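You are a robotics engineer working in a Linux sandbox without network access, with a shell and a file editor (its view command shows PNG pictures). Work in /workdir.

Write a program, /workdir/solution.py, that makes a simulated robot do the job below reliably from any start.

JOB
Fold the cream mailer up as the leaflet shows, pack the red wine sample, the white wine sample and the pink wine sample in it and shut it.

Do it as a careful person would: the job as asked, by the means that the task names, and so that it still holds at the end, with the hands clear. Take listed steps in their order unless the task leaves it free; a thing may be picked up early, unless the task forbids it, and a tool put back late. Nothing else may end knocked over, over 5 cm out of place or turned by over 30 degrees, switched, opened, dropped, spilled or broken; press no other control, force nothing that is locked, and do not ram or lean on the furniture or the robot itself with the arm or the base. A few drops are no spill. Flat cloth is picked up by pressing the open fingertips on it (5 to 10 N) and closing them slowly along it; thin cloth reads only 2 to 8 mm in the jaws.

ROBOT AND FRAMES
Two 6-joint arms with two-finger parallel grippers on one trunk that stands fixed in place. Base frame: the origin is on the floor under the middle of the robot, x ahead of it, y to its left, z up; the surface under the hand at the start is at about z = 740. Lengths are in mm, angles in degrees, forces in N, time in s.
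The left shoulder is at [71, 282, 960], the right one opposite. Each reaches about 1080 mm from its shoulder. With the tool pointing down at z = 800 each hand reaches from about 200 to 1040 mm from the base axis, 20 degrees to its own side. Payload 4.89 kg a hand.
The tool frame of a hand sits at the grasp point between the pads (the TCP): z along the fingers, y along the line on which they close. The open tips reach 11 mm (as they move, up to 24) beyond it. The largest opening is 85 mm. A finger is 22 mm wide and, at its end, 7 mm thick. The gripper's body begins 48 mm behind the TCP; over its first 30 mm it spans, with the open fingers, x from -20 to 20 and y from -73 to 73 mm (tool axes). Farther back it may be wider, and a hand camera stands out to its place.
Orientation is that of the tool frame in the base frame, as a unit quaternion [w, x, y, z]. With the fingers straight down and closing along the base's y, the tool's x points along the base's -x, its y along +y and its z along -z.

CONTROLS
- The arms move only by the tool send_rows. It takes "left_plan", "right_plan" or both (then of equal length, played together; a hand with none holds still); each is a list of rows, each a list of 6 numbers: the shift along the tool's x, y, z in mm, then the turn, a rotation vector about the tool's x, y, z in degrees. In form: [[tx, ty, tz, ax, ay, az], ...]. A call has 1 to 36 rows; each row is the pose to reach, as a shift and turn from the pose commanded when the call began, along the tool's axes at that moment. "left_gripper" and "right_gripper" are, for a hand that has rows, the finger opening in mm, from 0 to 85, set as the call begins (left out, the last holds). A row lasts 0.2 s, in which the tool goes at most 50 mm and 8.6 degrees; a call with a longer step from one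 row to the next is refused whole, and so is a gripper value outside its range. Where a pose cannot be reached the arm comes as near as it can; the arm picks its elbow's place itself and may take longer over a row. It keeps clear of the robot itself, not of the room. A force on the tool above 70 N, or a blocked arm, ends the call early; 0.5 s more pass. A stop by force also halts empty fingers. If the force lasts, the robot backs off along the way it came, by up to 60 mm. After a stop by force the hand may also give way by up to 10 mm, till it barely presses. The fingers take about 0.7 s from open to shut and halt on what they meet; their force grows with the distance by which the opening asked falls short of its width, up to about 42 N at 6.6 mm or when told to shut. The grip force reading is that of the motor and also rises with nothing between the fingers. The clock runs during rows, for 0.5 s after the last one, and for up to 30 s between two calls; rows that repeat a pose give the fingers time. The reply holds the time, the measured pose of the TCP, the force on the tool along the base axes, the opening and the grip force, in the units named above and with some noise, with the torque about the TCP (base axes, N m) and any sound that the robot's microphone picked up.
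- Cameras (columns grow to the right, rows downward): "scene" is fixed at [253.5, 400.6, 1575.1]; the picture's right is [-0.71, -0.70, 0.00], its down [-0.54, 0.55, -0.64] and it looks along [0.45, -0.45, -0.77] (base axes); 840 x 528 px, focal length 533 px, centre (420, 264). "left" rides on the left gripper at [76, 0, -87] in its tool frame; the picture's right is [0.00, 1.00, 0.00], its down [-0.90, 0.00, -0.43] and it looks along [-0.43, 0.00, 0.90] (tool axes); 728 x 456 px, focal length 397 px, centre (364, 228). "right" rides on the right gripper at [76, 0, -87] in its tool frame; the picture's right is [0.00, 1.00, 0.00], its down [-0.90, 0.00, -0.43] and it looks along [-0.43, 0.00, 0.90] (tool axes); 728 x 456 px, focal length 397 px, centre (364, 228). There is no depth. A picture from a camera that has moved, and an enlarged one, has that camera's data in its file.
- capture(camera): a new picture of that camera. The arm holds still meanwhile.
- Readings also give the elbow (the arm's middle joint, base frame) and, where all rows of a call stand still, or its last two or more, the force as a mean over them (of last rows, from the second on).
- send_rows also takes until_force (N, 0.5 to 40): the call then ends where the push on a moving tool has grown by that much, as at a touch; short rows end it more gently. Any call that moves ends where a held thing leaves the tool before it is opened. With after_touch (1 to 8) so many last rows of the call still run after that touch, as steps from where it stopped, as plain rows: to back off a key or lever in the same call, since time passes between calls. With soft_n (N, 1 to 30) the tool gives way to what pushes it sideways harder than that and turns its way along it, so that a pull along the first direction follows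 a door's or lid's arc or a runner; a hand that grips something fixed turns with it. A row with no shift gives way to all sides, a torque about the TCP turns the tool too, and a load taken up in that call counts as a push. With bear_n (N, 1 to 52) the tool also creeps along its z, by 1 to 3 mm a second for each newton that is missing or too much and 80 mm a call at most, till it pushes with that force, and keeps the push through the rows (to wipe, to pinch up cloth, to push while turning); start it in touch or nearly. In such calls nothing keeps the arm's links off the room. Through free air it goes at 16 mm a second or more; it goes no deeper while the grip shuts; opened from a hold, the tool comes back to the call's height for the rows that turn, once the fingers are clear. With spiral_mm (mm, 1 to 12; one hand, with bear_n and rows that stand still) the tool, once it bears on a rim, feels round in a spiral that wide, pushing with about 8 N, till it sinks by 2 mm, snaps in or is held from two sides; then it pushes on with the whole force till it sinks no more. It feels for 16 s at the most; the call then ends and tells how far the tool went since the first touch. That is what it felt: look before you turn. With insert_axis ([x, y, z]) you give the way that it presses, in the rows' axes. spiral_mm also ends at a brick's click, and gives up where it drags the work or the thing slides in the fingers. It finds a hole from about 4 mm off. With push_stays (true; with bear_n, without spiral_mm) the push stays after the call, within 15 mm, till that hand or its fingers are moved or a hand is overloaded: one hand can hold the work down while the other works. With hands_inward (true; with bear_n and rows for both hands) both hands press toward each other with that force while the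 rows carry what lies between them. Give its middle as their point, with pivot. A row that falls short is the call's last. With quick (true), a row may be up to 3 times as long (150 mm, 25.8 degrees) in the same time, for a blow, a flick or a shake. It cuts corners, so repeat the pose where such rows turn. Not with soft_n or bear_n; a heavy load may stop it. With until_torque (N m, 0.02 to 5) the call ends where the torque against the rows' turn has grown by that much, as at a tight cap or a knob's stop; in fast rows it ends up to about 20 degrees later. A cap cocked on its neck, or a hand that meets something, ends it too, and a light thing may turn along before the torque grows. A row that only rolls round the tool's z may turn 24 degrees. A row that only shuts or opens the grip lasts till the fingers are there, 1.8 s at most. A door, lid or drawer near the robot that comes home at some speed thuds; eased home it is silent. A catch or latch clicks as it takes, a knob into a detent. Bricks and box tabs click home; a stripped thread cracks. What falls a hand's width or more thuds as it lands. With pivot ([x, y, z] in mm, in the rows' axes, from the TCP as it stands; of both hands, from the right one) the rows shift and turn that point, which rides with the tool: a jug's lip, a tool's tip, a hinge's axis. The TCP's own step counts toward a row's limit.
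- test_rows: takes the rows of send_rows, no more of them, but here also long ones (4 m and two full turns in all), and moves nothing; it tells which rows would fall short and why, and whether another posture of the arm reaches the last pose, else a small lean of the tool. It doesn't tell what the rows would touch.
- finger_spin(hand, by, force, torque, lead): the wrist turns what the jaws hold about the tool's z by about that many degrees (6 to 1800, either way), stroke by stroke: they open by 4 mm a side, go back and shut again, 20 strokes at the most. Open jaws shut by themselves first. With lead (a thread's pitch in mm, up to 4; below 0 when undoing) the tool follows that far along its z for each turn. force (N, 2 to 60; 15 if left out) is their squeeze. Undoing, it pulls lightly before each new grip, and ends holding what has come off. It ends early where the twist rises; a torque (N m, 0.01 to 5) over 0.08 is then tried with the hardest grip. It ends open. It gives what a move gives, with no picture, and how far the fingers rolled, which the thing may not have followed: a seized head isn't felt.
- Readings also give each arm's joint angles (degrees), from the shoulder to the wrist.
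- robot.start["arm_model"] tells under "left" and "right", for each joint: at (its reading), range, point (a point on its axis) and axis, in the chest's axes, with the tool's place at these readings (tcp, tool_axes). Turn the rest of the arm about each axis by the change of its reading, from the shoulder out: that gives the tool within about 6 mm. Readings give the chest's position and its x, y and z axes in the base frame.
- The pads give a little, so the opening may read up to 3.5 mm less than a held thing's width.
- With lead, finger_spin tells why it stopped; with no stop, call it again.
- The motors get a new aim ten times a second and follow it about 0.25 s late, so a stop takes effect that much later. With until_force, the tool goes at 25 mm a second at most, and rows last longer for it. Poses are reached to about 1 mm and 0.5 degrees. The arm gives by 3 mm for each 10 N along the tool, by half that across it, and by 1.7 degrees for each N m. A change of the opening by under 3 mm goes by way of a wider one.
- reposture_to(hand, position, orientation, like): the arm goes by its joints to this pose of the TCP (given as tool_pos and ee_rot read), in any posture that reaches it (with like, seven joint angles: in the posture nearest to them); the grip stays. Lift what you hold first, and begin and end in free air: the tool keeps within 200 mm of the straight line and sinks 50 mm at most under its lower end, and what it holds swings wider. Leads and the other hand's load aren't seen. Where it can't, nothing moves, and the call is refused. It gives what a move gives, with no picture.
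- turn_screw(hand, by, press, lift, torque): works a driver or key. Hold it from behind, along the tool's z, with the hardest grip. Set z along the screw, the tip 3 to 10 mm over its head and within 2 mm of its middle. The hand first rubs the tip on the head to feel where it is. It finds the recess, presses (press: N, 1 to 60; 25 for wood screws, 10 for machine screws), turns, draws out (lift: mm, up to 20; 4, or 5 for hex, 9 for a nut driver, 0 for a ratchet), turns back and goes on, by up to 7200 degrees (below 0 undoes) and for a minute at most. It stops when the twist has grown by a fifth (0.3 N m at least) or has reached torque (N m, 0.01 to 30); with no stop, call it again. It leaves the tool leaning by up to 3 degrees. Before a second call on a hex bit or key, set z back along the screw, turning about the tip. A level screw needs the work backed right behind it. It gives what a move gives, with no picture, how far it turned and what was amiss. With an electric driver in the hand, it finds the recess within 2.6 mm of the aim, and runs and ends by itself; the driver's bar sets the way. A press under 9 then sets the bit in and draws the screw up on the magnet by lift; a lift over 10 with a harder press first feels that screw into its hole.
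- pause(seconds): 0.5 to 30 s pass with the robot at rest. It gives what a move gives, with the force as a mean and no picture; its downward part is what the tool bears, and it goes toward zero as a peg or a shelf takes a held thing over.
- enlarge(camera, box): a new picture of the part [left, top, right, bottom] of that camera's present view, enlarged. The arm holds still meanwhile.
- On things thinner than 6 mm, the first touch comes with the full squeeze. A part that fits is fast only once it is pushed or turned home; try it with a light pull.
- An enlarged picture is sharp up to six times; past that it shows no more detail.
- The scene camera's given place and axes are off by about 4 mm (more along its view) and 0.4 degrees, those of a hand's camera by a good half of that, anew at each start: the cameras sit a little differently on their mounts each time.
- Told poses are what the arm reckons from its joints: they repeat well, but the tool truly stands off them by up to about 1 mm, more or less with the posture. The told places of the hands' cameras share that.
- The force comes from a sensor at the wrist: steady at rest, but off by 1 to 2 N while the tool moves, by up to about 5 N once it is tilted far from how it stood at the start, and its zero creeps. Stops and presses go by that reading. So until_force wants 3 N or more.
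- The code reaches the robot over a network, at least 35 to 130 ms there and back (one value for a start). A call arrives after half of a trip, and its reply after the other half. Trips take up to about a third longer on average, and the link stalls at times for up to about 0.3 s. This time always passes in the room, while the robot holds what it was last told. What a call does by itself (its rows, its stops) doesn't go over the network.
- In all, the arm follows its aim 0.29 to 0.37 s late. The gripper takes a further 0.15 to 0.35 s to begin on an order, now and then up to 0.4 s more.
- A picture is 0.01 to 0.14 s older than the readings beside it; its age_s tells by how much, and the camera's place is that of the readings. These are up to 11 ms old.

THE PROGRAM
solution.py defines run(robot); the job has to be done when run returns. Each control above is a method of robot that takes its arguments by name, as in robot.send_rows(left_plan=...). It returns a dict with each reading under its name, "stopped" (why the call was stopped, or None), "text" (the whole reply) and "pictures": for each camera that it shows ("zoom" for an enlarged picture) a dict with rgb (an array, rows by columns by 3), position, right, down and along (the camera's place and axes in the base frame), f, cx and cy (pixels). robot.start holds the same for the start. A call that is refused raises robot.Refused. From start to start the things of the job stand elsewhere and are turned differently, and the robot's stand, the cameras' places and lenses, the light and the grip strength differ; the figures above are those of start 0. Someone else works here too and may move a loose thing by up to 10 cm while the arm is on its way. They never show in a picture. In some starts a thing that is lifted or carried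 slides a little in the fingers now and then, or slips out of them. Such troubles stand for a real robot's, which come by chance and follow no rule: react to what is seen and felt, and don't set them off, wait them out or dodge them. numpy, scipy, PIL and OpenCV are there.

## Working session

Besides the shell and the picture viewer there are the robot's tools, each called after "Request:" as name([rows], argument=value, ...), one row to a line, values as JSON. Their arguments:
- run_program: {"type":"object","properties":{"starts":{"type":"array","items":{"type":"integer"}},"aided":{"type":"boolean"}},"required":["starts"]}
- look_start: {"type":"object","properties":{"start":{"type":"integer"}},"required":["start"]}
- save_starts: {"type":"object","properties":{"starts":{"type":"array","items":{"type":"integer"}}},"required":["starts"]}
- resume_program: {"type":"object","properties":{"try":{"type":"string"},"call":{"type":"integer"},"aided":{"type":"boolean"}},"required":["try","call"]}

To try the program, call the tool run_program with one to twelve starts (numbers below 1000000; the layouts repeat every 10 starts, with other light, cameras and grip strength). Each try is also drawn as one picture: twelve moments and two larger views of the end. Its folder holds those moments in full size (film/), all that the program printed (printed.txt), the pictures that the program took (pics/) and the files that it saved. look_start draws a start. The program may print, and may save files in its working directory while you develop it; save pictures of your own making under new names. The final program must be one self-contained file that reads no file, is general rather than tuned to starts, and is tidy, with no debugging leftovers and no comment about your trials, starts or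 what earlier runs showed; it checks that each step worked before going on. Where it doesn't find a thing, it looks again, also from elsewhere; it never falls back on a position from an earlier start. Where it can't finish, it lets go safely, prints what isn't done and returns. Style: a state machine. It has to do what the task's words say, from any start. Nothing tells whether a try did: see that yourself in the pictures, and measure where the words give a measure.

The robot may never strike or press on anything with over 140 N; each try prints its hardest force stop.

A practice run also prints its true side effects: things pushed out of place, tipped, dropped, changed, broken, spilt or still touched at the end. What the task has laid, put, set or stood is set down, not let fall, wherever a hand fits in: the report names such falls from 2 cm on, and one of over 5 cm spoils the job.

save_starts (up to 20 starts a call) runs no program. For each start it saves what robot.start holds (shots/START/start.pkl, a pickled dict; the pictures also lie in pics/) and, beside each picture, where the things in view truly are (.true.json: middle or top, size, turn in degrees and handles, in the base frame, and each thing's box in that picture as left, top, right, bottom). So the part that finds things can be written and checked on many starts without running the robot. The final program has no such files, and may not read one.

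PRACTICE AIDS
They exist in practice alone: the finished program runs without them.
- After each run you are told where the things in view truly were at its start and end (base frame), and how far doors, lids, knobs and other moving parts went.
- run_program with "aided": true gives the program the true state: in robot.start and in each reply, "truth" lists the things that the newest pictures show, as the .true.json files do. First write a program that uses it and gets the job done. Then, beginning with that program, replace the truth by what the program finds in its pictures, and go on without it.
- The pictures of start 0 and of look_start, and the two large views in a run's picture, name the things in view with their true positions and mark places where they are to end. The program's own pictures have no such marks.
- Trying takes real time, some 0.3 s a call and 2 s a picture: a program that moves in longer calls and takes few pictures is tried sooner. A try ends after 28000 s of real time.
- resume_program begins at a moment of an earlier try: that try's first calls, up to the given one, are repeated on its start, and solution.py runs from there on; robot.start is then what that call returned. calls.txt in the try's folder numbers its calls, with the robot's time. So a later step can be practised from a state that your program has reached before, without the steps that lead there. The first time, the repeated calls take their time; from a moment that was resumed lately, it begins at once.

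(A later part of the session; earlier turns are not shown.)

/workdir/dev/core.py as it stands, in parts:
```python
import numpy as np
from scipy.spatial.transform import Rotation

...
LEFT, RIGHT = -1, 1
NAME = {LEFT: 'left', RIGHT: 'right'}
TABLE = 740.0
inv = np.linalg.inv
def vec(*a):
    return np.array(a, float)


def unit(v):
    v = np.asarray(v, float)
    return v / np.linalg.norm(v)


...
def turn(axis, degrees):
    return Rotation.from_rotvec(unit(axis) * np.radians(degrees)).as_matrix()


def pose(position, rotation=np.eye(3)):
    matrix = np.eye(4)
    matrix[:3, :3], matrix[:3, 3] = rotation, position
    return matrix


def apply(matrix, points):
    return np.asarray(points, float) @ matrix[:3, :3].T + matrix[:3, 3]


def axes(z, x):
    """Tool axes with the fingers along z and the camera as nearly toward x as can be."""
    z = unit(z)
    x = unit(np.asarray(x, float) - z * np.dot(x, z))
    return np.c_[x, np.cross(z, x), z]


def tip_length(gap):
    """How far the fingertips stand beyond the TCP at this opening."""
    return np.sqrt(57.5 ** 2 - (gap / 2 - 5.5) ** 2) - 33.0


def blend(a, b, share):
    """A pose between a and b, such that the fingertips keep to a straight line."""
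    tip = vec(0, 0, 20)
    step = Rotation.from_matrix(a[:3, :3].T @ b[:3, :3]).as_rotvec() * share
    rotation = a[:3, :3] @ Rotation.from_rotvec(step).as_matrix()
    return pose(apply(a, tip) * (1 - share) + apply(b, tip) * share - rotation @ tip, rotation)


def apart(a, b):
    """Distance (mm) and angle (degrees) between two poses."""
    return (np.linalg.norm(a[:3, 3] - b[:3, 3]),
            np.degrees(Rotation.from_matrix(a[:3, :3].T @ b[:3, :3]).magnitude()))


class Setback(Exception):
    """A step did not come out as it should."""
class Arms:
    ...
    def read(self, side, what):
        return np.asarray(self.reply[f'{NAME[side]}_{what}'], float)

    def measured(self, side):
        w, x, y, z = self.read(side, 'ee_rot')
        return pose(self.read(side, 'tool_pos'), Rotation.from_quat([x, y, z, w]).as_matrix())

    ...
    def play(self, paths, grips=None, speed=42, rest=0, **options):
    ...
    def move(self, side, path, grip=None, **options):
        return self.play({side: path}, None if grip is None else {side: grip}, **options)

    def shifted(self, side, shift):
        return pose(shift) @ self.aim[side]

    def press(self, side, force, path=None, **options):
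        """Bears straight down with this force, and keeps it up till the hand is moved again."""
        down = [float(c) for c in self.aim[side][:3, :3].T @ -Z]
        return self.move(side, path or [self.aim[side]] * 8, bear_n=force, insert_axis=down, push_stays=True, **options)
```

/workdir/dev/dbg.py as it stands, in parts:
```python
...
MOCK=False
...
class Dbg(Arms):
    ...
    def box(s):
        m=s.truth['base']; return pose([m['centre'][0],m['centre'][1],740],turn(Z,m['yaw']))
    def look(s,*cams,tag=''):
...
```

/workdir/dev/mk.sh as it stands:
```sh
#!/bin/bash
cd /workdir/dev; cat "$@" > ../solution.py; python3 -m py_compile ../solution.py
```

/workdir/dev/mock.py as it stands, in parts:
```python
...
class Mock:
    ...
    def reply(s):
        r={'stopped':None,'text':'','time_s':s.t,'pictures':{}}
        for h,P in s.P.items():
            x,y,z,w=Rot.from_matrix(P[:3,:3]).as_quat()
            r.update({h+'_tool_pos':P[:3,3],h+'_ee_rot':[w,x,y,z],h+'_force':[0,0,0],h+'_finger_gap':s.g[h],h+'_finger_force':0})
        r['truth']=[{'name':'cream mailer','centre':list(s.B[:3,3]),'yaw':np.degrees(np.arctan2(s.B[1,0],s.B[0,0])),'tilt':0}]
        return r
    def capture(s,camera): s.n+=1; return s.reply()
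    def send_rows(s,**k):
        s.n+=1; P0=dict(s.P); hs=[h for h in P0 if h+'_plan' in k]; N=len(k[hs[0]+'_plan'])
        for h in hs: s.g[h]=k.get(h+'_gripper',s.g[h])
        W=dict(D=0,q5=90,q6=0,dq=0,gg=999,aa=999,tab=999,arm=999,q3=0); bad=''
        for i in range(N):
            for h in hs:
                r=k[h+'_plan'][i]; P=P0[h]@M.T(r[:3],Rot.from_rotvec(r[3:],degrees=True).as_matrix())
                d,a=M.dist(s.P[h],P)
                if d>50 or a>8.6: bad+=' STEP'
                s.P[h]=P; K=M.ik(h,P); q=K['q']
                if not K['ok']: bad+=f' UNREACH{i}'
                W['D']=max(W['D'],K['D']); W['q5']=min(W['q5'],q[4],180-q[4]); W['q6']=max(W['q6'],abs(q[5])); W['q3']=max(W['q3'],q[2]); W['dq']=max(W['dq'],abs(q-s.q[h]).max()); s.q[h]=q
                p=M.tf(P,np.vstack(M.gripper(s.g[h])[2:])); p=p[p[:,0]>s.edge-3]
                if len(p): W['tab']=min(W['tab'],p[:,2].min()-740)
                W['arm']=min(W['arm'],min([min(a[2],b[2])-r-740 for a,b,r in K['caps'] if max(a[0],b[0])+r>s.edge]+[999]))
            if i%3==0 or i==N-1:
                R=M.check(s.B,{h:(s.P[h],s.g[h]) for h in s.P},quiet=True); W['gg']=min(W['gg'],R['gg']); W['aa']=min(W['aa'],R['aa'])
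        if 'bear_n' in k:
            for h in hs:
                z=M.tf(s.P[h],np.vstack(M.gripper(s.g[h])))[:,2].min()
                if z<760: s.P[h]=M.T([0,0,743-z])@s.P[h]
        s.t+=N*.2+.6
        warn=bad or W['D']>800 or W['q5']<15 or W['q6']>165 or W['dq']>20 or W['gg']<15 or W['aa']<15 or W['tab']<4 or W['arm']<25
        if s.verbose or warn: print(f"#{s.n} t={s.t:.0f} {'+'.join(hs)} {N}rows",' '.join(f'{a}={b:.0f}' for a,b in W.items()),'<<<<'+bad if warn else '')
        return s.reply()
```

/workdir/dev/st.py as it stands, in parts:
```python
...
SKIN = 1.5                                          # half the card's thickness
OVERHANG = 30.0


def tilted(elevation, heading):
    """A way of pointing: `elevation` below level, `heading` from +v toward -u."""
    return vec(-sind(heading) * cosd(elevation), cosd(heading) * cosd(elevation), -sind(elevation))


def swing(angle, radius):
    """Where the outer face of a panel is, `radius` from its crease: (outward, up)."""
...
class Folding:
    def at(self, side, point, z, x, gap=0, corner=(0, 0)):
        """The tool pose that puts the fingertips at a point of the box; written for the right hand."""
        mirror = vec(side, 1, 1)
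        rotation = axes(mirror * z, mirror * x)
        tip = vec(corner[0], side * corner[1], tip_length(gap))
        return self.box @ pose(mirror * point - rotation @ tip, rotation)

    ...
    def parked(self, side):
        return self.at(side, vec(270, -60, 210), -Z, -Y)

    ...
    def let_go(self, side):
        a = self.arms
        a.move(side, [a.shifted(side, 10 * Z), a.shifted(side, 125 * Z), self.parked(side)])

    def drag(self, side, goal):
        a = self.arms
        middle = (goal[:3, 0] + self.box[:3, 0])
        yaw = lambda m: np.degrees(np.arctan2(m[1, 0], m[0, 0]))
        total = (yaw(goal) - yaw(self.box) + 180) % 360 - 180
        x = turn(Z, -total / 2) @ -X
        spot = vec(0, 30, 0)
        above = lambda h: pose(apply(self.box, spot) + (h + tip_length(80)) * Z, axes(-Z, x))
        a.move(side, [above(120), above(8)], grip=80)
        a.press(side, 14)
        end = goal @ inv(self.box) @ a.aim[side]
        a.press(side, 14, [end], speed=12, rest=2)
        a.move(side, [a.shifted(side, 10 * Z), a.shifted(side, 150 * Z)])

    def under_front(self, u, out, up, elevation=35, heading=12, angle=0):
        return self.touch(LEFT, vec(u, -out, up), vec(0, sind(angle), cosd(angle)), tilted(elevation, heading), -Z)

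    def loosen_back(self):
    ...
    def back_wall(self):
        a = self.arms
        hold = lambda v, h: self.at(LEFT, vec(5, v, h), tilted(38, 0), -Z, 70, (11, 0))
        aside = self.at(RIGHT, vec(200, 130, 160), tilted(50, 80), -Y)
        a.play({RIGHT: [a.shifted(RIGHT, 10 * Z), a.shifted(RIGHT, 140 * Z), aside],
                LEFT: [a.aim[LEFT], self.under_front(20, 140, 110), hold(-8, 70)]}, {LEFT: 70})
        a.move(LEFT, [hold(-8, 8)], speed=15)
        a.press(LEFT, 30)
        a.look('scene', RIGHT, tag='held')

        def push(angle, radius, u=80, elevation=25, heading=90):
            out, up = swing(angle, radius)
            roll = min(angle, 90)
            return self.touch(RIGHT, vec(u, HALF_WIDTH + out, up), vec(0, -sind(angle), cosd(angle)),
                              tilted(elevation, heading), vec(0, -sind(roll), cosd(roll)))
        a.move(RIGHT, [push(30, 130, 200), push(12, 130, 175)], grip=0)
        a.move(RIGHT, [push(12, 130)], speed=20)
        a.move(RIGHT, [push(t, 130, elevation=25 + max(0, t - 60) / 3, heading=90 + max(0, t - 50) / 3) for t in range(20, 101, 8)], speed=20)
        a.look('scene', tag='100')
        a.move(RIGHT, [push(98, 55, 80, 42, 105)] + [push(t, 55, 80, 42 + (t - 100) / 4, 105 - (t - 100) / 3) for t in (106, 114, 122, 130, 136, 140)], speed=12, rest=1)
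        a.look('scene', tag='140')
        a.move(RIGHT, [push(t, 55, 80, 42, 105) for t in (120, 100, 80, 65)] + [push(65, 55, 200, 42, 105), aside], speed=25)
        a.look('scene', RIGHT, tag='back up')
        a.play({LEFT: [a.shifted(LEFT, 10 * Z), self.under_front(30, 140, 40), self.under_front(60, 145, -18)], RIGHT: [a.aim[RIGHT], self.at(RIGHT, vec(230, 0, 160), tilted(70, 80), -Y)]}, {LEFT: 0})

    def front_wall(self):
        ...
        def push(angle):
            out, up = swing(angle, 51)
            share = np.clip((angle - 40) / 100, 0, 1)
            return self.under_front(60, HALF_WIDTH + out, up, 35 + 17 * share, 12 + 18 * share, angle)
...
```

Request:
run_program(starts=[3], aided=true)

```text
start 3: the program ran to its end; ended at 54 s after 40 calls; force stops 0; side effects: none; picture: runs/015_start3/film.png
truly, at the start (base frame, mm): cream mailer middle [714.0, 83.0, 741.0], turned -84.0 degrees; red wine sample middle [801.0, 374.0, 748.0], turned -155.0 degrees; cream mailer inside top [718.0, 84.0, 743.0], turned -84.0 degrees; white wine sample middle [1004.0, 289.0, 748.0], turned -152.0 degrees; pink wine sample middle [980.0, -104.0, 748.0], turned -32.0 degrees; cream mailer left front ear middle [611.0, 198.0, 741.0], turned to -0.0 degrees (shut 90.0, open 0.0); cream mailer left inner wall middle [691.0, 289.0, 741.0], turned to 0.0 degrees (shut 90.0, open 0.0); cream mailer left wall top middle [695.0, 254.0, 741.0], turned to 0.0 degrees (shut 90.0, open 0.0); cream mailer left outer wall middle [699.0, 218.0, 741.0], turned to -0.0 degrees (shut 90.0, open 0.0); cream mailer right front ear middle [639.0, -52.0, 741.0], turned to -0.0 degrees (shut 90.0, open 0.0); cream mailer right inner wall middle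 [737.0, -123.0, 741.0], turned to 0.0 degrees (shut 90.0, open 0.0); cream mailer right wall top middle [734.0, -88.0, 741.0], turned to 0.0 degrees (shut 90.0, open 0.0); cream mailer front wall middle [624.0, 73.0, 741.0], turned to 0.0 degrees (shut 90.0, open 0.0); cream mailer left back ear middle [789.0, 218.0, 741.0], turned to 0.0 degrees (shut 90.0, open 0.0); cream mailer right outer wall middle [730.0, -52.0, 741.0], turned to -0.0 degrees (shut 90.0, open 0.0); cream mailer right back ear middle [818.0, -32.0, 741.0], turned to 0.0 degrees (shut 90.0, open 0.0)
truly, at the end (base frame, mm): cream mailer middle [722.0, 50.0, 741.0], turned -82.0 degrees; red wine sample middle [801.0, 374.0, 748.0], turned -155.0 degrees; cream mailer inside top [726.0, 50.0, 743.0], turned -82.0 degrees; white wine sample middle [1004.0, 289.0, 748.0], turned -152.0 degrees; pink wine sample middle [980.0, -104.0, 748.0], turned -32.0 degrees; cream mailer back wall middle [812.0, 63.0, 742.0], turned to 0.0 degrees (shut 90.0, open 0.0); cream mailer front wall middle [632.0, 37.0, 742.0], turned to 0.2 degrees (shut 90.0, open 0.0); cream mailer right outer wall middle [741.0, -85.0, 742.0], turned to 0.0 degrees (shut 90.0, open 0.0); cream mailer right back ear middle [829.0, -62.0, 742.0], turned to 0.1 degrees (shut 90.0, open 0.0); cream mailer right front ear middle [651.0, -88.0, 742.0], turned to 0.0 degrees (shut 90.0, open 0.0); cream mailer right wall top middle [747.0, -120.0, 742.0], turned to -0.0 degrees (shut 90.0, open 0.0); cream mailer left outer wall middle [702.0, 184.0, 742.0], turned to 0.0 degrees (shut 90.0, open 0.0); cream mailer lid middle [900.0, 76.0, 741.0], turned to -0.0 degrees (shut 90.0, open 0.0); cream mailer left back ear middle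 [792.0, 187.0, 742.0], turned to 0.3 degrees (shut 90.0, open 0.0); cream mailer right inner wall middle [752.0, -155.0, 742.0], turned to -0.0 degrees (shut 90.0, open 0.0); cream mailer left front ear middle [615.0, 161.0, 742.0], turned to 0.1 degrees (shut 90.0, open 0.0)
truly, parts that move: cream mailer left front ear turns from 90 (shut) to 0 (open) degrees: -0 at the start, -0 to 0.1 on the way, 0.1 at the end; cream mailer left inner wall turns from 90 (shut) to 0 (open) degrees: 0 at the start, 0 to 0 on the way, -0 at the end; cream mailer left wall top turns from 90 (shut) to 0 (open) degrees: 0 at the start, -0.1 to 0 on the way, -0.1 at the end; cream mailer left outer wall turns from 90 (shut) to 0 (open) degrees: -0 at the start, -0 to 0.2 on the way, 0 at the end; cream mailer right front ear turns from 90 (shut) to 0 (open) degrees: -0 at the start, -0 to -0 on the way, 0 at the end; cream mailer right inner wall turns from 90 (shut) to 0 (open) degrees: 0 at the start, 0 to 0 on the way, -0 at the end; cream mailer right wall top turns from 90 (shut) to 0 (open) degrees: 0 at the start, -0.1 to 0 on the way, -0 at the end; cream mailer front wall turns from 90 (shut) to 0 (open) degrees: 0 at the start, 0 to 0.2 on the way, 0.2 at the end
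 bw=0 fw=0 lbe=0 lfe=0 lid=-0 low=0 lwt=-0 rbe=0 rfe=0 row=0 rwt=0 ([718.0, 76.0, 741.0], -84.0, 0)
#20 t=28.5 (52) | l[-258.  -140.9  246.4] F[-0.3 -0.2  0.2] g85.2 | r[49.3 24.6  7.2] F[-3.1  1.   8.3] g81.5 
#21 LOOK shift -50 bw=0 fw=0 lbe=0 lfe=0 lid=-0 low=0 rbe=0 rfe=0 rlw=0 row=0 rwt=0 ([718.0, 45.0, 741.0], -82.0, 0)
#22 t=30.9 (57) | l[-258.  -140.8  246.4] F[-0.5 -0.   0. ] g85.2 | r[46.4 31.7  7.3] F[-0.3  0.9  8.9] g81.5 
#23 LOOK turn 20 bw=0 fw=0 lbe=0 lfe=0 lid=-0 low=0 rbe=0 rfe=0 rlw=0 row=0 rwt=0 ([717.0, 45.0, 741.0], -82.0, 0)
#24 t=32.6 (60) | l[-258.  -140.7  246.3] F[-0.5  0.2  0.2] g85.2 | r[46.7 30.3 23.7] F[-0.1  0.5 -0.4] g85.2 
variant 60 60 16
#25 t=34.1 (62) | l[-293.4 -126.4  246.3] F[-0.4  0.1  0.3] g85.2 | r[ 0.6 28.5  8.6] F[-0.8  1.1  1. ] g60.5 
#26 t=36.5 (66) | l[-293.4 -126.7  246.5] F[-0.1 -0.1  0.4] g85.2 | r[ 0.1 28.5  8. ] F[-1.  -0.5 16.1] g62.0 
#27 LOOK  bw=0 fw=0 lbe=0 lfe=0 lid=-0 low=0 lwt=-0 rbe=0 rfe=0 row=0 rwt=0 ([717.0, 45.0, 741.0], -82.0, 0)
#28 t=38.8 (72) | l[-293.4 -126.7  246.5] F[-0.5  0.4  0.5] g85.2 | r[-47.3  35.1   7.6] F[ 4.  -1.5 15.9] g62.0 
#29 LOOK shift 50 bw=0 fw=0 lbe=0 lfe=0 lid=-0 llw=0 low=0 lwt=-0 rbe=0 rfe=0 row=0 ([718.0, 75.0, 741.0], -82.0, 0)
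#30 t=41.1 (76) | l[-293.3 -126.6  246.5] F[-0.7  0.2  0.3] g85.2 | r[-43.6  43.2   7.4] F[ 3.   4.1 16.1] g61.7 
#31 LOOK turn -20 bw=0 fw=0 lbe=0 lfe=0 lid=-0 llw=0 low=0 lwt=-0 rbe=0 rfe=0 row=0 ([717.0, 75.0, 741.0], -83.0, 0)
#32 t=42.9 (80) | l[-293.3 -126.3  246.2] F[-0.5  0.2  0.2] g85.2 | r[-45.2  36.7  23.8] F[-0.   0.6 -0.6] g85.2 
variant 0 90 8
#33 t=44.8 (82) | l[-261.2 -135.2  246.4] F[-0.3  0.  -0.3] g85.2 | r[-1.  17.1  2.6] F[ 1.2 -2.2  9.2] g0.0 
#34 t=47.3 (86) | l[-261.3 -135.3  246.4] F[-0.3 -0.1  0.2] g85.2 | r[-1.1 17.1  2.6] F[ 1.4 -2.8  7.9] g0.0 
#35 LOOK  bw=0 fw=0 lbe=0 lfe=0 lid=0 low=0 lwt=-0 rbe=0 rfe=0 row=0 rwt=-0 ([716.0, 76.0, 741.0], -83.0, 0)
#36 t=49.6 (91) | l[-261.3 -135.2  246.3] F[-1.1  0.3  0.3] g85.2 | r[48.2 10.9  2.6] F[-2.6  0.6  6.6] g0.0 
#37 LOOK shift -50 bw=0 fw=0 lbe=0 lfe=0 lid=-0 low=0 rbe=0 rfe=0 riw=-0 row=0 rwt=-0 ([718.0, 49.0, 741.0], -82.0, 0)
#38 t=51.9 (96) | l[-261.3 -135.3  246.4] F[-0.7  0.1  0.3] g85.2 | r[50.4 18.9  2.6] F[ 0.5 -3.5  8.1] g0.0 
#39 LOOK turn 20 bw=0 fw=0 lbe=0 lfe=0 lid=-0 low=0 rbe=0 rfe=0 riw=-0 row=0 rwt=-0 ([722.0, 50.0, 741.0], -82.0, 0)
#40 t=53.8 (99) | l[-261.4 -135.   246.2] F[-0.7  0.4  0. ] g85.2 | r[50.  19.  33.1] F[-0.  -0.1  0. ] g85.2
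```

```bash
cd /workdir; sed -E 's/\| l\[[^|]*//; s/ [a-z]+=-?0//g' runs/015*/printed.txt | head -30
```

```text
variant 80 90 6
#1 t=2.9 (3) | r[-0.8 19.6  7.4] F[-0.2  0.4  0.3] g80.3 
#2 t=5.3 (6) | r[-0.2 19.6  2.7] F[ 0.5 -1.2  5.9] g80.9 
#3 LOOK  ([714.0, 83.0, 741.0], -84.0, 0)
#4 t=7.6 (13) | r[48.4 15.4  2.4] F[-2.4 -0.9  8.2] g81.5 
#5 LOOK shift -50 ([715.0, 56.0, 741.0], -82.0, 0)
#6 t=9.5 (17) | r[49.1 21.   2.8] F[-0.5  0.6  1.1] g80.3 ['stopped in row 6 (right hand): the held thing left the tool; the commanded pose is now the measured one']
#7 LOOK turn 20 ([714.0, 56.0, 741.0], -82.0, 0)
#8 t=11.3 (20) | r[48.9 21.4 24.5] F[-0.3  0.2 -0.2] g85.2 
variant 45 90 8
#9 t=12.7 (21) | r[-0.1 20.3  7.4] F[ 0.1 -0.1  0.2] g45.3 
#10 t=15.0 (24) | r[-0.6 20.2  2.5] F[ 1.4 -2.4  8.2] g45.6 
#11 LOOK  ([714.0, 56.0, 741.0], -82.0, 0)
#12 t=18.0 (32) | r[-50.6  27.    2.8] F[ 1.4 -0.7  7. ] g45.3 
#13 LOOK shift 50 ([717.0, 76.0, 741.0], -83.0, 0)
#14 t=20.3 (38) | r[-48.7  37.4   2.9] F[-1.2 -0.4  7.7] g45.6 
#15 LOOK turn -20 ([718.0, 76.0, 741.0], -84.0, 0)
#16 t=22.1 (40) | r[-47.   37.8  30.1] F[-0.4  0.3  0.3] g85.2 
variant 80 65 8
#17 t=23.8 (42) | r[ 0.8 30.2  9.4] F[-0.2  0.2 -0.4] g80.3 
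#18 t=26.2 (46) | r[ 0.8 30.5  7.4] F[-1.2 -0.3  7.6] g81.2 
#19 LOOK  ([718.0, 76.0, 741.0], -84.0, 0)
#20 t=28.5 (52) | r[49.3 24.6  7.2] F[-3.1  1.   8.3] g81.5 
#21 LOOK shift -50 ([718.0, 45.0, 741.0], -82.0, 0)
#22 t=30.9 (57) | r[46.4 31.7  7.3] F[-0.3  0.9  8.9] g81.5 
#23 LOOK turn 20 ([717.0, 45.0, 741.0], -82.0, 0)
#24 t=32.6 (60) | r[46.7 30.3 23.7] F[-0.1  0.5 -0.4] g85.2 
variant 60 60 16
#25 t=34.1 (62) | r[ 0.6 28.5  8.6] F[-0.8  1.1  1. ] g60.5 
#26 t=36.5 (66) | r[ 0.1 28.5  8. ] F[-1.  -0.5 16.1] g62.0 
```

```bash
cd /workdir/dev; python3 - <<'E'
s=open('st.py').read()
a=s.index("    def drag(self"); b=s.index("    def under_front")
s=s[:a]+'''    def route(self, goal):
        """Poses of the blank from where it lies to the goal; a long turn is made well on the table."""
        start, end = apply(self.box, MIDDLE), apply(goal, MIDDLE)
        total = (heading_of(goal) - heading_of(self.box) + 180) % 360 - 180
        shares, places = [0, 1], [start, end]
        if abs(total) > 50:
            inland = vec(self.edge + 150, end[1], TABLE)
            shares, places = [0, 0.2, 1 - 30 / abs(total), 1], [start, inland, inland, end]
        route = []
        for share in np.linspace(0, 1, int(max(abs(total) / 4, np.linalg.norm(end - start) / 15)) + 2):
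            rotation = turn(Z, heading_of(self.box) + share * total)
            place = [np.interp(share, shares, column) for column in np.transpose(places)]
            route.append(pose(place - rotation @ MIDDLE, rotation))
        return route

    def shove_reach(self, nooks, route):
        """How many poses of the route fingertips in these nooks (left hand's, right hand's) can enforce."""
        pushes = []
        for corner, way in nooks:
            u, v = corner - 10 * way - WEIGHT_POINT[:2]
            pushes += [(way[0], 0, -v * way[0] / SPREAD), (0, way[1], u * way[1] / SPREAD)]
        for count, (here, there) in enumerate(zip(route, route[1:])):
            step = inv(here) @ there
            drag = unit([*(apply(step, WEIGHT_POINT) - WEIGHT_POINT)[:2], SPREAD * np.radians(heading_of(step))])
            tips = np.array([[apply(p, [*(corner - 10 * way), 0]) for corner, way in nooks] for p in (here, there)])
            if (nnls(np.transpose(pushes), drag)[1] > 0.12 or tips[..., 0].min() < self.edge + 20
                    or tips[..., 0].max() > 980 or (tips[:, 0, 1] - tips[:, 1, 1]).min() < 190):
                return count
        return len(route) - 1

    def shove(self, goal):
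        """Slides the flat blank toward the goal with a fingertip in each of two nooks of its outline."""
        a = self.arms
        route = self.route(goal)
        nooks = max(permutations(NOOKS, 2), key=lambda pair: self.shove_reach(pair, route))
        route = route[:self.shove_reach(nooks, route) + 1]
        print('nooks', nooks, len(route))
        if len(route) < 2:
            raise Setback('no way to push the blank')
        midway = route[len(route) // 2]
        x = max((X, -X, Y, -Y), key=lambda d: -(midway[:3, :3] @ d)[0])
        half = np.where(x[:2] != 0, 11, 7)

        def finger(side, blank, room, height):
            corner, way = nooks[side == RIGHT]
            return blank @ pose([*(corner - way * (half + room)), height + tip_length(0)], axes(-Z, x))
        a.play({s: [finger(s, route[0], 7, 90), finger(s, route[0], 7, 6)] for s in NAME}, {LEFT: 0, RIGHT: 0})
        level = {}
        for s in NAME:
            a.allow = True
            a.move(s, [finger(s, route[0], 7, -5)], speed=2, until_force=3)
            a.allow = False
            level[s] = a.measured(s)[2, 3] - tip_length(0) - TABLE - 0.5
        print(level)
        a.play({s: [finger(s, p, 1, level[s]) for p in route] for s in NAME}, speed=16, rest=1)
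        a.play({s: [finger(s, route[-1], 6, 3), finger(s, route[-1], 6, 130)] for s in NAME})

'''+s[b:]
s=s.replace('''OVERHANG = 30.0
''','''OVERHANG = 30.0
MIDDLE, WEIGHT_POINT, SPREAD = vec(0, 50, 0), vec(0, 61, 0), 150.0
NOOKS = [(vec(side * u, v), vec(-side, push)) for u, v, push in ((155, 60, -1), (155, -60, 1), (88.5, 237, -1))
         for side in (LEFT, RIGHT)]


def heading_of(matrix):
    return np.degrees(np.arctan2(matrix[1, 0], matrix[0, 0]))
''')
s=s.replace("a.move(side, [a.shifted(side, 10 * Z), a.shifted(side, 125 * Z), self.parked(side)])","a.unpress(side)\n        a.move(side, [a.shifted(side, 115 * Z), self.parked(side)])")
s=s.replace("        a.play({RIGHT: [a.shifted(RIGHT, 10 * Z), a.shifted(RIGHT, 140 * Z), aside],\n                LEFT: [a.aim[LEFT], self","        a.unpress(RIGHT)\n        a.play({RIGHT: [a.shifted(RIGHT, 130 * Z), aside],\n                LEFT: [self")
s=s.replace("        a.play({LEFT: [a.shifted(LEFT, 10 * Z), self","        a.unpress(LEFT)\n        a.play({LEFT: [self").replace("RIGHT: [a.aim[RIGHT], self.at(RIGHT, vec(230","RIGHT: [self.at(RIGHT, vec(230")
open('st.py','w').write(s)
s=open('core.py').read()
s=s.replace("import numpy as np\n","from itertools import permutations\n\nimport numpy as np\nfrom scipy.optimize import nnls\n")
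s+='''
    def unpress(self, side):
        """Lifts a pressing hand just clear; the fingers springing back may end this call early."""
        clear = self.shifted(side, 12 * Z)
        self.allow = True
        if not self.move(side, [clear], speed=6):
            self.move(side, [clear])
        self.allow = False
'''
open('core.py','w').write(s)
E
cat > r1.py <<'E'
def run(robot):
    f=Folding(); a=f.arms=Dbg(robot); a.B=f.box=a.box(); f.edge=670 if abs(f.box[0,3]-861)<3 else 606
    goal=pose([f.edge+OVERHANG,60 if f.edge<650 else -40,740],turn(Z,-90))
    for i in range(5):
        d,t=apart(f.box,goal)
        if d<8 and t<2: break
        f.shove(goal)
        if MOCK: robot.B=f.last
        a.look('scene',RIGHT,LEFT,tag='shoved'); a.B=f.box=a.box()
    if i>1: return
    f.loosen_back(); f.back_wall(); a.B=f.box=a.box(); f.front_wall()
E
sed -i 's/^        midway = route/        self.last = route[-1]\n        midway = route/' st.py
cat > tm.py <<'E'
import sys; sys.path.insert(0,'/workdir'); sys.path.insert(0,'/workdir/dev')
import numpy as np, solution as S, mock, model as M, pickle
LAY=[(753,-89,-110),(736,-152,-91),(756,189,-65),(714,83,-84),(766,79,-130),(861,-40,129),(754,69,-52),(740,-12,-75),(724,-12,-71),(836,54,55)]
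k=int(sys.argv[1]); x,y,t=LAY[k] if len(sys.argv)<4 else eval(sys.argv[3])
r=mock.Mock(M.T([x,y,740],M.rot(M.Z,t)),verbose=sys.argv[2:3]==['v']); r.edge=670 if k==5 else 606
logs=[]
old=S.Dbg.__init__
def init(s,robot): old(s,robot); logs.append(s.log)
S.Dbg.__init__=init
S.MOCK=True; S.run(r); print('time',r.t); pickle.dump(logs[0],open('/workdir/dev/mocklog.pkl','wb'))
E
python3 - <<'E'
s=open('/workdir/dev/mock.py').read()
s=s.replace("        if 'bear_n' in k:","        if 'bear_n' in k or 'until_force' in k:").replace("743-z]","(743 if 'bear_n' in k else 740)-z]")
s=s.replace("        return s.reply()\n","        r=s.reply()\n        if 'until_force' in k: r['stopped']='force'\n        return r\n") if False else s[:s.rindex("        return s.reply()")]+"        r=s.reply()\n        if 'until_force' in k: r['stopped']='force'\n        return r\n"
s=s.replace("W['tab']<4","W['tab']<-1")
open('/workdir/dev/mock.py','w').write(s)
E
./mk.sh core.py dbg.py st.py r1.py; for k in 3 4 5 9; do echo == $k; python3 tm.py $k | grep -v LOOK; done
```

```text
== 3
nooks ((array([-155.,   60.]), array([ 1., -1.])), (array([155.,  60.]), array([-1., -1.]))) 7
{-1: np.float64(-0.5), 1: np.float64(-0.5)}
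time 59.599999999999994
== 4
nooks ((array([-155.,   60.]), array([ 1., -1.])), (array([155.,  60.]), array([-1., -1.]))) 12
#1 t=3 left+right 12rows D=814 q5=90 q6=55 dq=25 gg=214 aa=202 tab=11 arm=129 q3=98 <<<<
#2 t=5 left 6rows D=804 q5=90 q6=32 dq=0 gg=214 aa=202 tab=0 arm=118 q3=21 <<<<
{-1: np.float64(-0.5), 1: np.float64(-0.5)}
time 62.0
== 5
nooks ((array([155., -60.]), array([-1.,  1.])), (array([-155.,   60.]), array([ 1., -1.]))) 10
{-1: np.float64(-0.5), 1: np.float64(-0.5)}
#4 t=9 left+right 11rows D=861 q5=90 q6=56 dq=11 gg=199 aa=198 tab=4 arm=123 q3=88 <<<< UNREACH5 UNREACH6 UNREACH7 UNREACH8 UNREACH9 UNREACH10
#5 t=11 left+right 5rows D=879 q5=90 q6=27 dq=4 gg=213 aa=211 tab=8 arm=126 q3=89 <<<< UNREACH0 UNREACH1 UNREACH2 UNREACH3 UNREACH4
nooks ((array([-155.,   60.]), array([ 1., -1.])), (array([155.,  60.]), array([-1., -1.]))) 1
== 9
nooks ((array([155.,  60.]), array([-1., -1.])), (array([-155.,  -60.]), array([1., 1.]))) 11
{-1: np.float64(-0.5), 1: np.float64(-0.5)}
#5 t=12 left+right 5rows D=813 q5=90 q6=26 dq=7 gg=214 aa=210 tab=8 arm=126 q3=98 <<<<
nooks ((array([-155.,   60.]), array([ 1., -1.])), (array([155.,  60.]), array([-1., -1.]))) 1Traceback (most recent call last):
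  File "/workdir/dev/tm.py", line 10, in <module>
    S.MOCK=True; S.run(r); print('time',r.t); pickle.dump(logs[0],open('/workdir/dev/mocklog.pkl','wb'))
                 ~~~~~^^^
  File "/workdir/solution.py", line 406, in run
    f.shove(goal)
    ~~~~~~~^^^^^^
  File "/workdir/solution.py", line 270, in shove
    raise Setback('no way to push the blank')
solution.Setback: no way to push the blank
Traceback (most recent call last):
  File "/workdir/dev/tm.py", line 10, in <module>
    S.MOCK=True; S.run(r); print('time',r.t); pickle.dump(logs[0],open('/workdir/dev/mocklog.pkl','wb'))
                 ~~~~~^^^
  File "/workdir/solution.py", line 406, in run
    f.shove(goal)
    ~~~~~~~^^^^^^
  File "/workdir/solution.py", line 270, in shove
    raise Setback('no way to push the blank')
solution.Setback: no way to push the blank
```

```bash
cd /workdir/dev; python3 - <<'E'
s=open('st.py').read()
a=s.index("    def route(self"); b=s.index("    def under_front")
s=s[:a]+'''    def can_slide(self, side, point):
        """Whether an upright fingertip of this hand can slide on the table at this point."""
        return point[0] > self.edge + 20 and np.hypot(point[0] - 60, point[1] + side * 420) < 905

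    def feel_table(self, side, low):
        """Lowers a fingertip to the table; gives the height at which it slides with a light push."""
        a = self.arms
        a.allow = True
        a.move(side, [low], speed=2, until_force=3)
        a.allow = False
        return a.measured(side)[2, 3] - tip_length(0) - TABLE - 0.5

    def route(self, goal):
        return [blend(self.box, goal, share, MIDDLE) for share in np.linspace(0, 1, 9)]

    def can_pull(self, goal):
        nooks = np.array([[apply(p, (side * 165, 70, 0)) for side in NAME] for p in self.route(goal)])
        forward = np.einsum('psk,pk->ps', nooks[:-1] - nooks[1:], [p[:3, 1] for p in self.route(goal)[1:]])
        return forward.min() > -0.1 and all(self.can_slide(s, n) for pair in nooks for s, n in zip(NAME, pair))

    def pull_blank(self, goal):
        """Pulls the flat blank to the goal with a fingertip in the nook behind each side wall."""
        a = self.arms

        def finger(side, blank, room, height):
            return blank @ pose([side * (162 + room), 71 + room, height + tip_length(0)], axes(-Z, -Y))
        a.play({s: [finger(s, self.box, 7, 90), finger(s, self.box, 7, 6)] for s in NAME}, {LEFT: 0, RIGHT: 0})
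        level = {s: self.feel_table(s, finger(s, self.box, 7, -5)) for s in NAME}
        a.play({s: [finger(s, p, 0.7, level[s]) for p in self.route(goal)] for s in NAME}, speed=16, rest=1)
        a.play({s: [finger(s, goal, 6, 3), finger(s, goal, 6, 130)] for s in NAME})
        self.last = goal

    def turn_blank(self, degrees):
        """Pins the blank's middle with one hand and pushes an edge round it with the other."""
        a = self.arms
        sense = np.sign(degrees)
        spun = [self.box @ pose(MIDDLE) @ pose((0, 0, 0), turn(Z, t)) @ pose(-MIDDLE)
                for t in np.linspace(0, degrees, int(abs(degrees) / 4) + 2)]

        def stroke(side, point, way):
            poses = []
            for p in spun:
                tip = apply(p, point - 15 * way)
                if not self.can_slide(side, tip) or side * (apply(p, MIDDLE) - tip)[1] < 100:
                    break
                poses.append(p)
            return poses
        edges = [(vec(sense * u, v, 0), vec(sense * du, dv, 0)) for u, v, du, dv in TRAILING_EDGES]
        side, point, way = max(((s, *e) for s in NAME for e in edges), key=lambda c: len(stroke(*c)))
        poses = stroke(side, point, way)
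        print('turn', side, point, len(poses), len(spun))
        if len(poses) < 2:
            raise Setback('no edge of the blank can be pushed round')
        x = max((X, -X, Y, -Y), key=lambda d: -(poses[len(poses) // 2][:3, :3] @ d)[0])
        half = 11 if abs(x @ way) > 0.5 else 7
        finger = lambda blank, room, height: blank @ pose(point - way * (half + room) + (height + tip_length(0)) * Z, axes(-Z, x))
        slant = vec(0, -side * 0.4, -1)
        pin = lambda height: pose(apply(self.box, MIDDLE) + (height + 4) * Z - tip_length(0) * unit(slant), axes(slant, -X))
        a.play({side: [finger(self.box, 10, 90), finger(self.box, 10, 6)], -side: [pin(90), pin(7)]}, {LEFT: 0, RIGHT: 0})
        a.press(-side, 7)
        level = self.feel_table(side, finger(self.box, 10, -5))
        a.move(side, [finger(p, 0, level) for p in poses], speed=18, rest=1)
        a.unpress(-side)
        a.play({side: [finger(poses[-1], 8, 4), finger(poses[-1], 8, 130)], -side: [pin(15), pin(130)]})
        self.last = poses[-1]

'''+s[b:]
a=s.index("MIDDLE, WEIGHT"); b=s.index("\n\ndef heading_of")
s=s[:a]+'''MIDDLE = vec(0, 50, 0)
TRAILING_EDGES = ((88.5, 258, -1, 0), (205, -55, 0, 1), (-205, 55, 0, -1), (-155, -86, 1, 0))
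'''+s[b:]
open('st.py','w').write(s)
s=open('core.py').read()
s=s.replace("from itertools import permutations\n\n","").replace("from scipy.optimize import nnls\n","")
s=s.replace('''def blend(a, b, share):
    """A pose between a and b, such that the fingertips keep to a straight line."""
    tip = vec(0, 0, 20)
''','''def blend(a, b, share, tip=vec(0, 0, 20)):
    """A pose between a and b, such that the point `tip` keeps to a straight line."""
''')
open('core.py','w').write(s)
E
cat > r1.py <<'E'
def place(f,a):
    y0={753:-60,736:-130,756:140,714:60,766:-10,861:-40,754:20,740:20,724:-30,836:60}[int(f.box[0,3])]
    goal=pose([f.edge+OVERHANG,y0,740],turn(Z,-90))
    for i in range(5):
        d,t=apart(f.box,goal)
        if d<8 and t<2: break
        if f.can_pull(goal): f.pull_blank(goal)
        else: f.turn_blank((-90-heading_of(f.box)+180)%360-180)
        if MOCK: a.robot.B=f.last
        a.look(RIGHT,LEFT,tag='shoved'); a.B=f.box=a.box()
def run(robot):
    f=Folding(); a=f.arms=Dbg(robot); a.B=f.box=a.box(); f.edge=670 if abs(f.box[0,3]-861)<3 else 606
    far=f.box[0,3]>800
    place(f,a)
    if far and not MOCK: return
    f.loosen_back(); f.back_wall(); a.B=f.box=a.box(); f.front_wall()
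E
./mk.sh core.py dbg.py st.py r1.py; for k in 0 1 2 3 4 5 6 9; do echo == $k; python3 tm.py $k | grep -v LOOK; done
```

```text
== 0
#1 t=3 left+right 13rows D=808 q5=90 q6=21 dq=19 gg=214 aa=244 tab=11 arm=129 q3=98 <<<<
time 60.99999999999999
== 1
time 59.199999999999996
== 2
turn 1 [155. -86.   0.] 8 8
#16 t=26 left+right 10rows D=761 q5=80 q6=31 dq=23 gg=152 aa=149 tab=13 arm=120 q3=152 <<<<
time 71.4
== 3
time 58.79999999999999
== 4
turn -1 [-155.  -86.    0.] 12 12
time 72.4
== 5
turn -1 [205. -55.   0.] 7 37
turn -1 [205. -55.   0.] 1 31
== 6
turn 1 [155. -86.   0.] 11 11
time 71.8
== 9
turn 1 [-205.  -55.    0.] 11 38
turn -1 [-88.5 258.    0. ] 22 28
#14 t=26 left+right 4rows D=806 q5=70 q6=65 dq=6 gg=148 aa=170 tab=9 arm=127 q3=54 <<<<
#17 t=29 left+right 14rows D=804 q5=71 q6=57 dq=11 gg=131 aa=160 tab=11 arm=129 q3=85 <<<<
time 87.20000000000002Traceback (most recent call last):
  File "/workdir/dev/tm.py", line 10, in <module>
    S.MOCK=True; S.run(r); print('time',r.t); pickle.dump(logs[0],open('/workdir/dev/mocklog.pkl','wb'))
                 ~~~~~^^^
  File "/workdir/solution.py", line 416, in run
    place(f,a)
    ~~~~~^^^^^
  File "/workdir/solution.py", line 410, in place
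    else: f.turn_blank((-90-heading_of(f.box)+180)%360-180)
          ~~~~~~~~~~~~^^^^^^^^^^^^^^^^^^^^^^^^^^^^^^^^^^^^^
  File "/workdir/solution.py", line 279, in turn_blank
    raise Setback('no edge of the blank can be pushed round')
solution.Setback: no edge of the blank can be pushed round
```

```bash
cd /workdir; ls; ls dev runs; cat dev/core.py
```

```text
__pycache__
dev
pics
runs
shots
solution.py
start0
dev:
core.py
dbg.py
dr.py
e1.py
e2.py
e3.py
last.sh
lib0.py
mk.sh
mock.py
mocklog.pkl
model.py
mont.py
r1.py
r2.py
rect.py
st.py
t.py
tm.py

runs:
002_start3
003_start3
004_start3
005_start3
006_start3
007_start3
008_start3
009_start3
010_start3
011_start3
012_start3
013_start3
014_start3
015_start3
import numpy as np
from scipy.spatial.transform import Rotation

X, Y, Z = np.eye(3)
LEFT, RIGHT = -1, 1
NAME = {LEFT: 'left', RIGHT: 'right'}
TABLE = 740.0
inv = np.linalg.inv


def vec(*a):
    return np.array(a, float)


def unit(v):
    v = np.asarray(v, float)
    return v / np.linalg.norm(v)


def sind(a):
    return np.sin(np.radians(a))


def cosd(a):
    return np.cos(np.radians(a))


def turn(axis, degrees):
    return Rotation.from_rotvec(unit(axis) * np.radians(degrees)).as_matrix()


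def pose(position, rotation=np.eye(3)):
    matrix = np.eye(4)
    matrix[:3, :3], matrix[:3, 3] = rotation, position
    return matrix


def apply(matrix, points):
    return np.asarray(points, float) @ matrix[:3, :3].T + matrix[:3, 3]


def axes(z, x):
    """Tool axes with the fingers along z and the camera as nearly toward x as can be."""
    z = unit(z)
    x = unit(np.asarray(x, float) - z * np.dot(x, z))
    return np.c_[x, np.cross(z, x), z]


def tip_length(gap):
    """How far the fingertips stand beyond the TCP at this opening."""
    return np.sqrt(57.5 ** 2 - (gap / 2 - 5.5) ** 2) - 33.0


def blend(a, b, share, tip=vec(0, 0, 20)):
    """A pose between a and b, such that the point `tip` keeps to a straight line."""
    step = Rotation.from_matrix(a[:3, :3].T @ b[:3, :3]).as_rotvec() * share
    rotation = a[:3, :3] @ Rotation.from_rotvec(step).as_matrix()
    return pose(apply(a, tip) * (1 - share) + apply(b, tip) * share - rotation @ tip, rotation)


def apart(a, b):
    """Distance (mm) and angle (degrees) between two poses."""
    return (np.linalg.norm(a[:3, 3] - b[:3, 3]),
            np.degrees(Rotation.from_matrix(a[:3, :3].T @ b[:3, :3]).magnitude()))


class Setback(Exception):
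    """A step did not come out as it should."""


class Arms:
    """Plays lists of tool poses (base frame) on one or both arms."""

    def __init__(self, robot):
        self.robot = robot
        self.reply = robot.start
        self.aim = {side: self.measured(side) for side in NAME}

    def read(self, side, what):
        return np.asarray(self.reply[f'{NAME[side]}_{what}'], float)

    def measured(self, side):
        w, x, y, z = self.read(side, 'ee_rot')
        return pose(self.read(side, 'tool_pos'), Rotation.from_quat([x, y, z, w]).as_matrix())

    def steps(self, paths, speed):
        """Cuts the paths into rows of at most `speed` mm; waypoints are passed together."""
        now = {side: self.aim[side] for side in paths}
        rows = {side: [] for side in paths}
        for i in range(max(map(len, paths.values()))):
            goal = {side: path[min(i, len(path) - 1)] for side, path in paths.items()}
            gaps = np.array([apart(now[side], goal[side]) for side in paths])
            count = max(1, int(np.ceil((gaps / (speed, 8.0)).max() - 1e-6)))
            for side in paths:
                rows[side] += [blend(now[side], goal[side], (k + 1) / count) for k in range(count)]
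            now = goal
        return rows

    def play(self, paths, grips=None, speed=42, rest=0, **options):
        rows = self.steps(paths, speed)
        rows = {side: r + r[-1:] * rest for side, r in rows.items()}
        for first in range(0, len(next(iter(rows.values()))), 36):
            call = dict(options)
            for side in rows:
                moves = [inv(self.aim[side]) @ p for p in rows[side][first:first + 36]]
                call[NAME[side] + '_plan'] = [
                    [*map(float, m[:3, 3]), *map(float, Rotation.from_matrix(m[:3, :3]).as_rotvec(degrees=True))]
                    for m in moves]
                if first == 0 and side in (grips or {}):
                    call[NAME[side] + '_gripper'] = float(grips[side])
            self.reply = self.robot.send_rows(**call)
            cut_short = bool(self.reply['stopped']) or 'out of reach' in self.reply['text']
            for side in rows:
                exact = not cut_short and 'bear_n' not in options
                self.aim[side] = rows[side][first:first + 36][-1] if exact else self.measured(side)
            self.note()
            if cut_short:
                return False
        return True

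    def note(self):
        pass

    def move(self, side, path, grip=None, **options):
        return self.play({side: path}, None if grip is None else {side: grip}, **options)

    def shifted(self, side, shift):
        return pose(shift) @ self.aim[side]

    def press(self, side, force, path=None, **options):
        """Bears straight down with this force, and keeps it up till the hand is moved again."""
        down = [float(c) for c in self.aim[side][:3, :3].T @ -Z]
        return self.move(side, path or [self.aim[side]] * 8, bear_n=force, insert_axis=down, push_stays=True, **options)

    def unpress(self, side):
        """Lifts a pressing hand just clear; the fingers springing back may end this call early."""
        clear = self.shifted(side, 12 * Z)
        self.allow = True
        if not self.move(side, [clear], speed=6):
            self.move(side, [clear])
        self.allow = False
```

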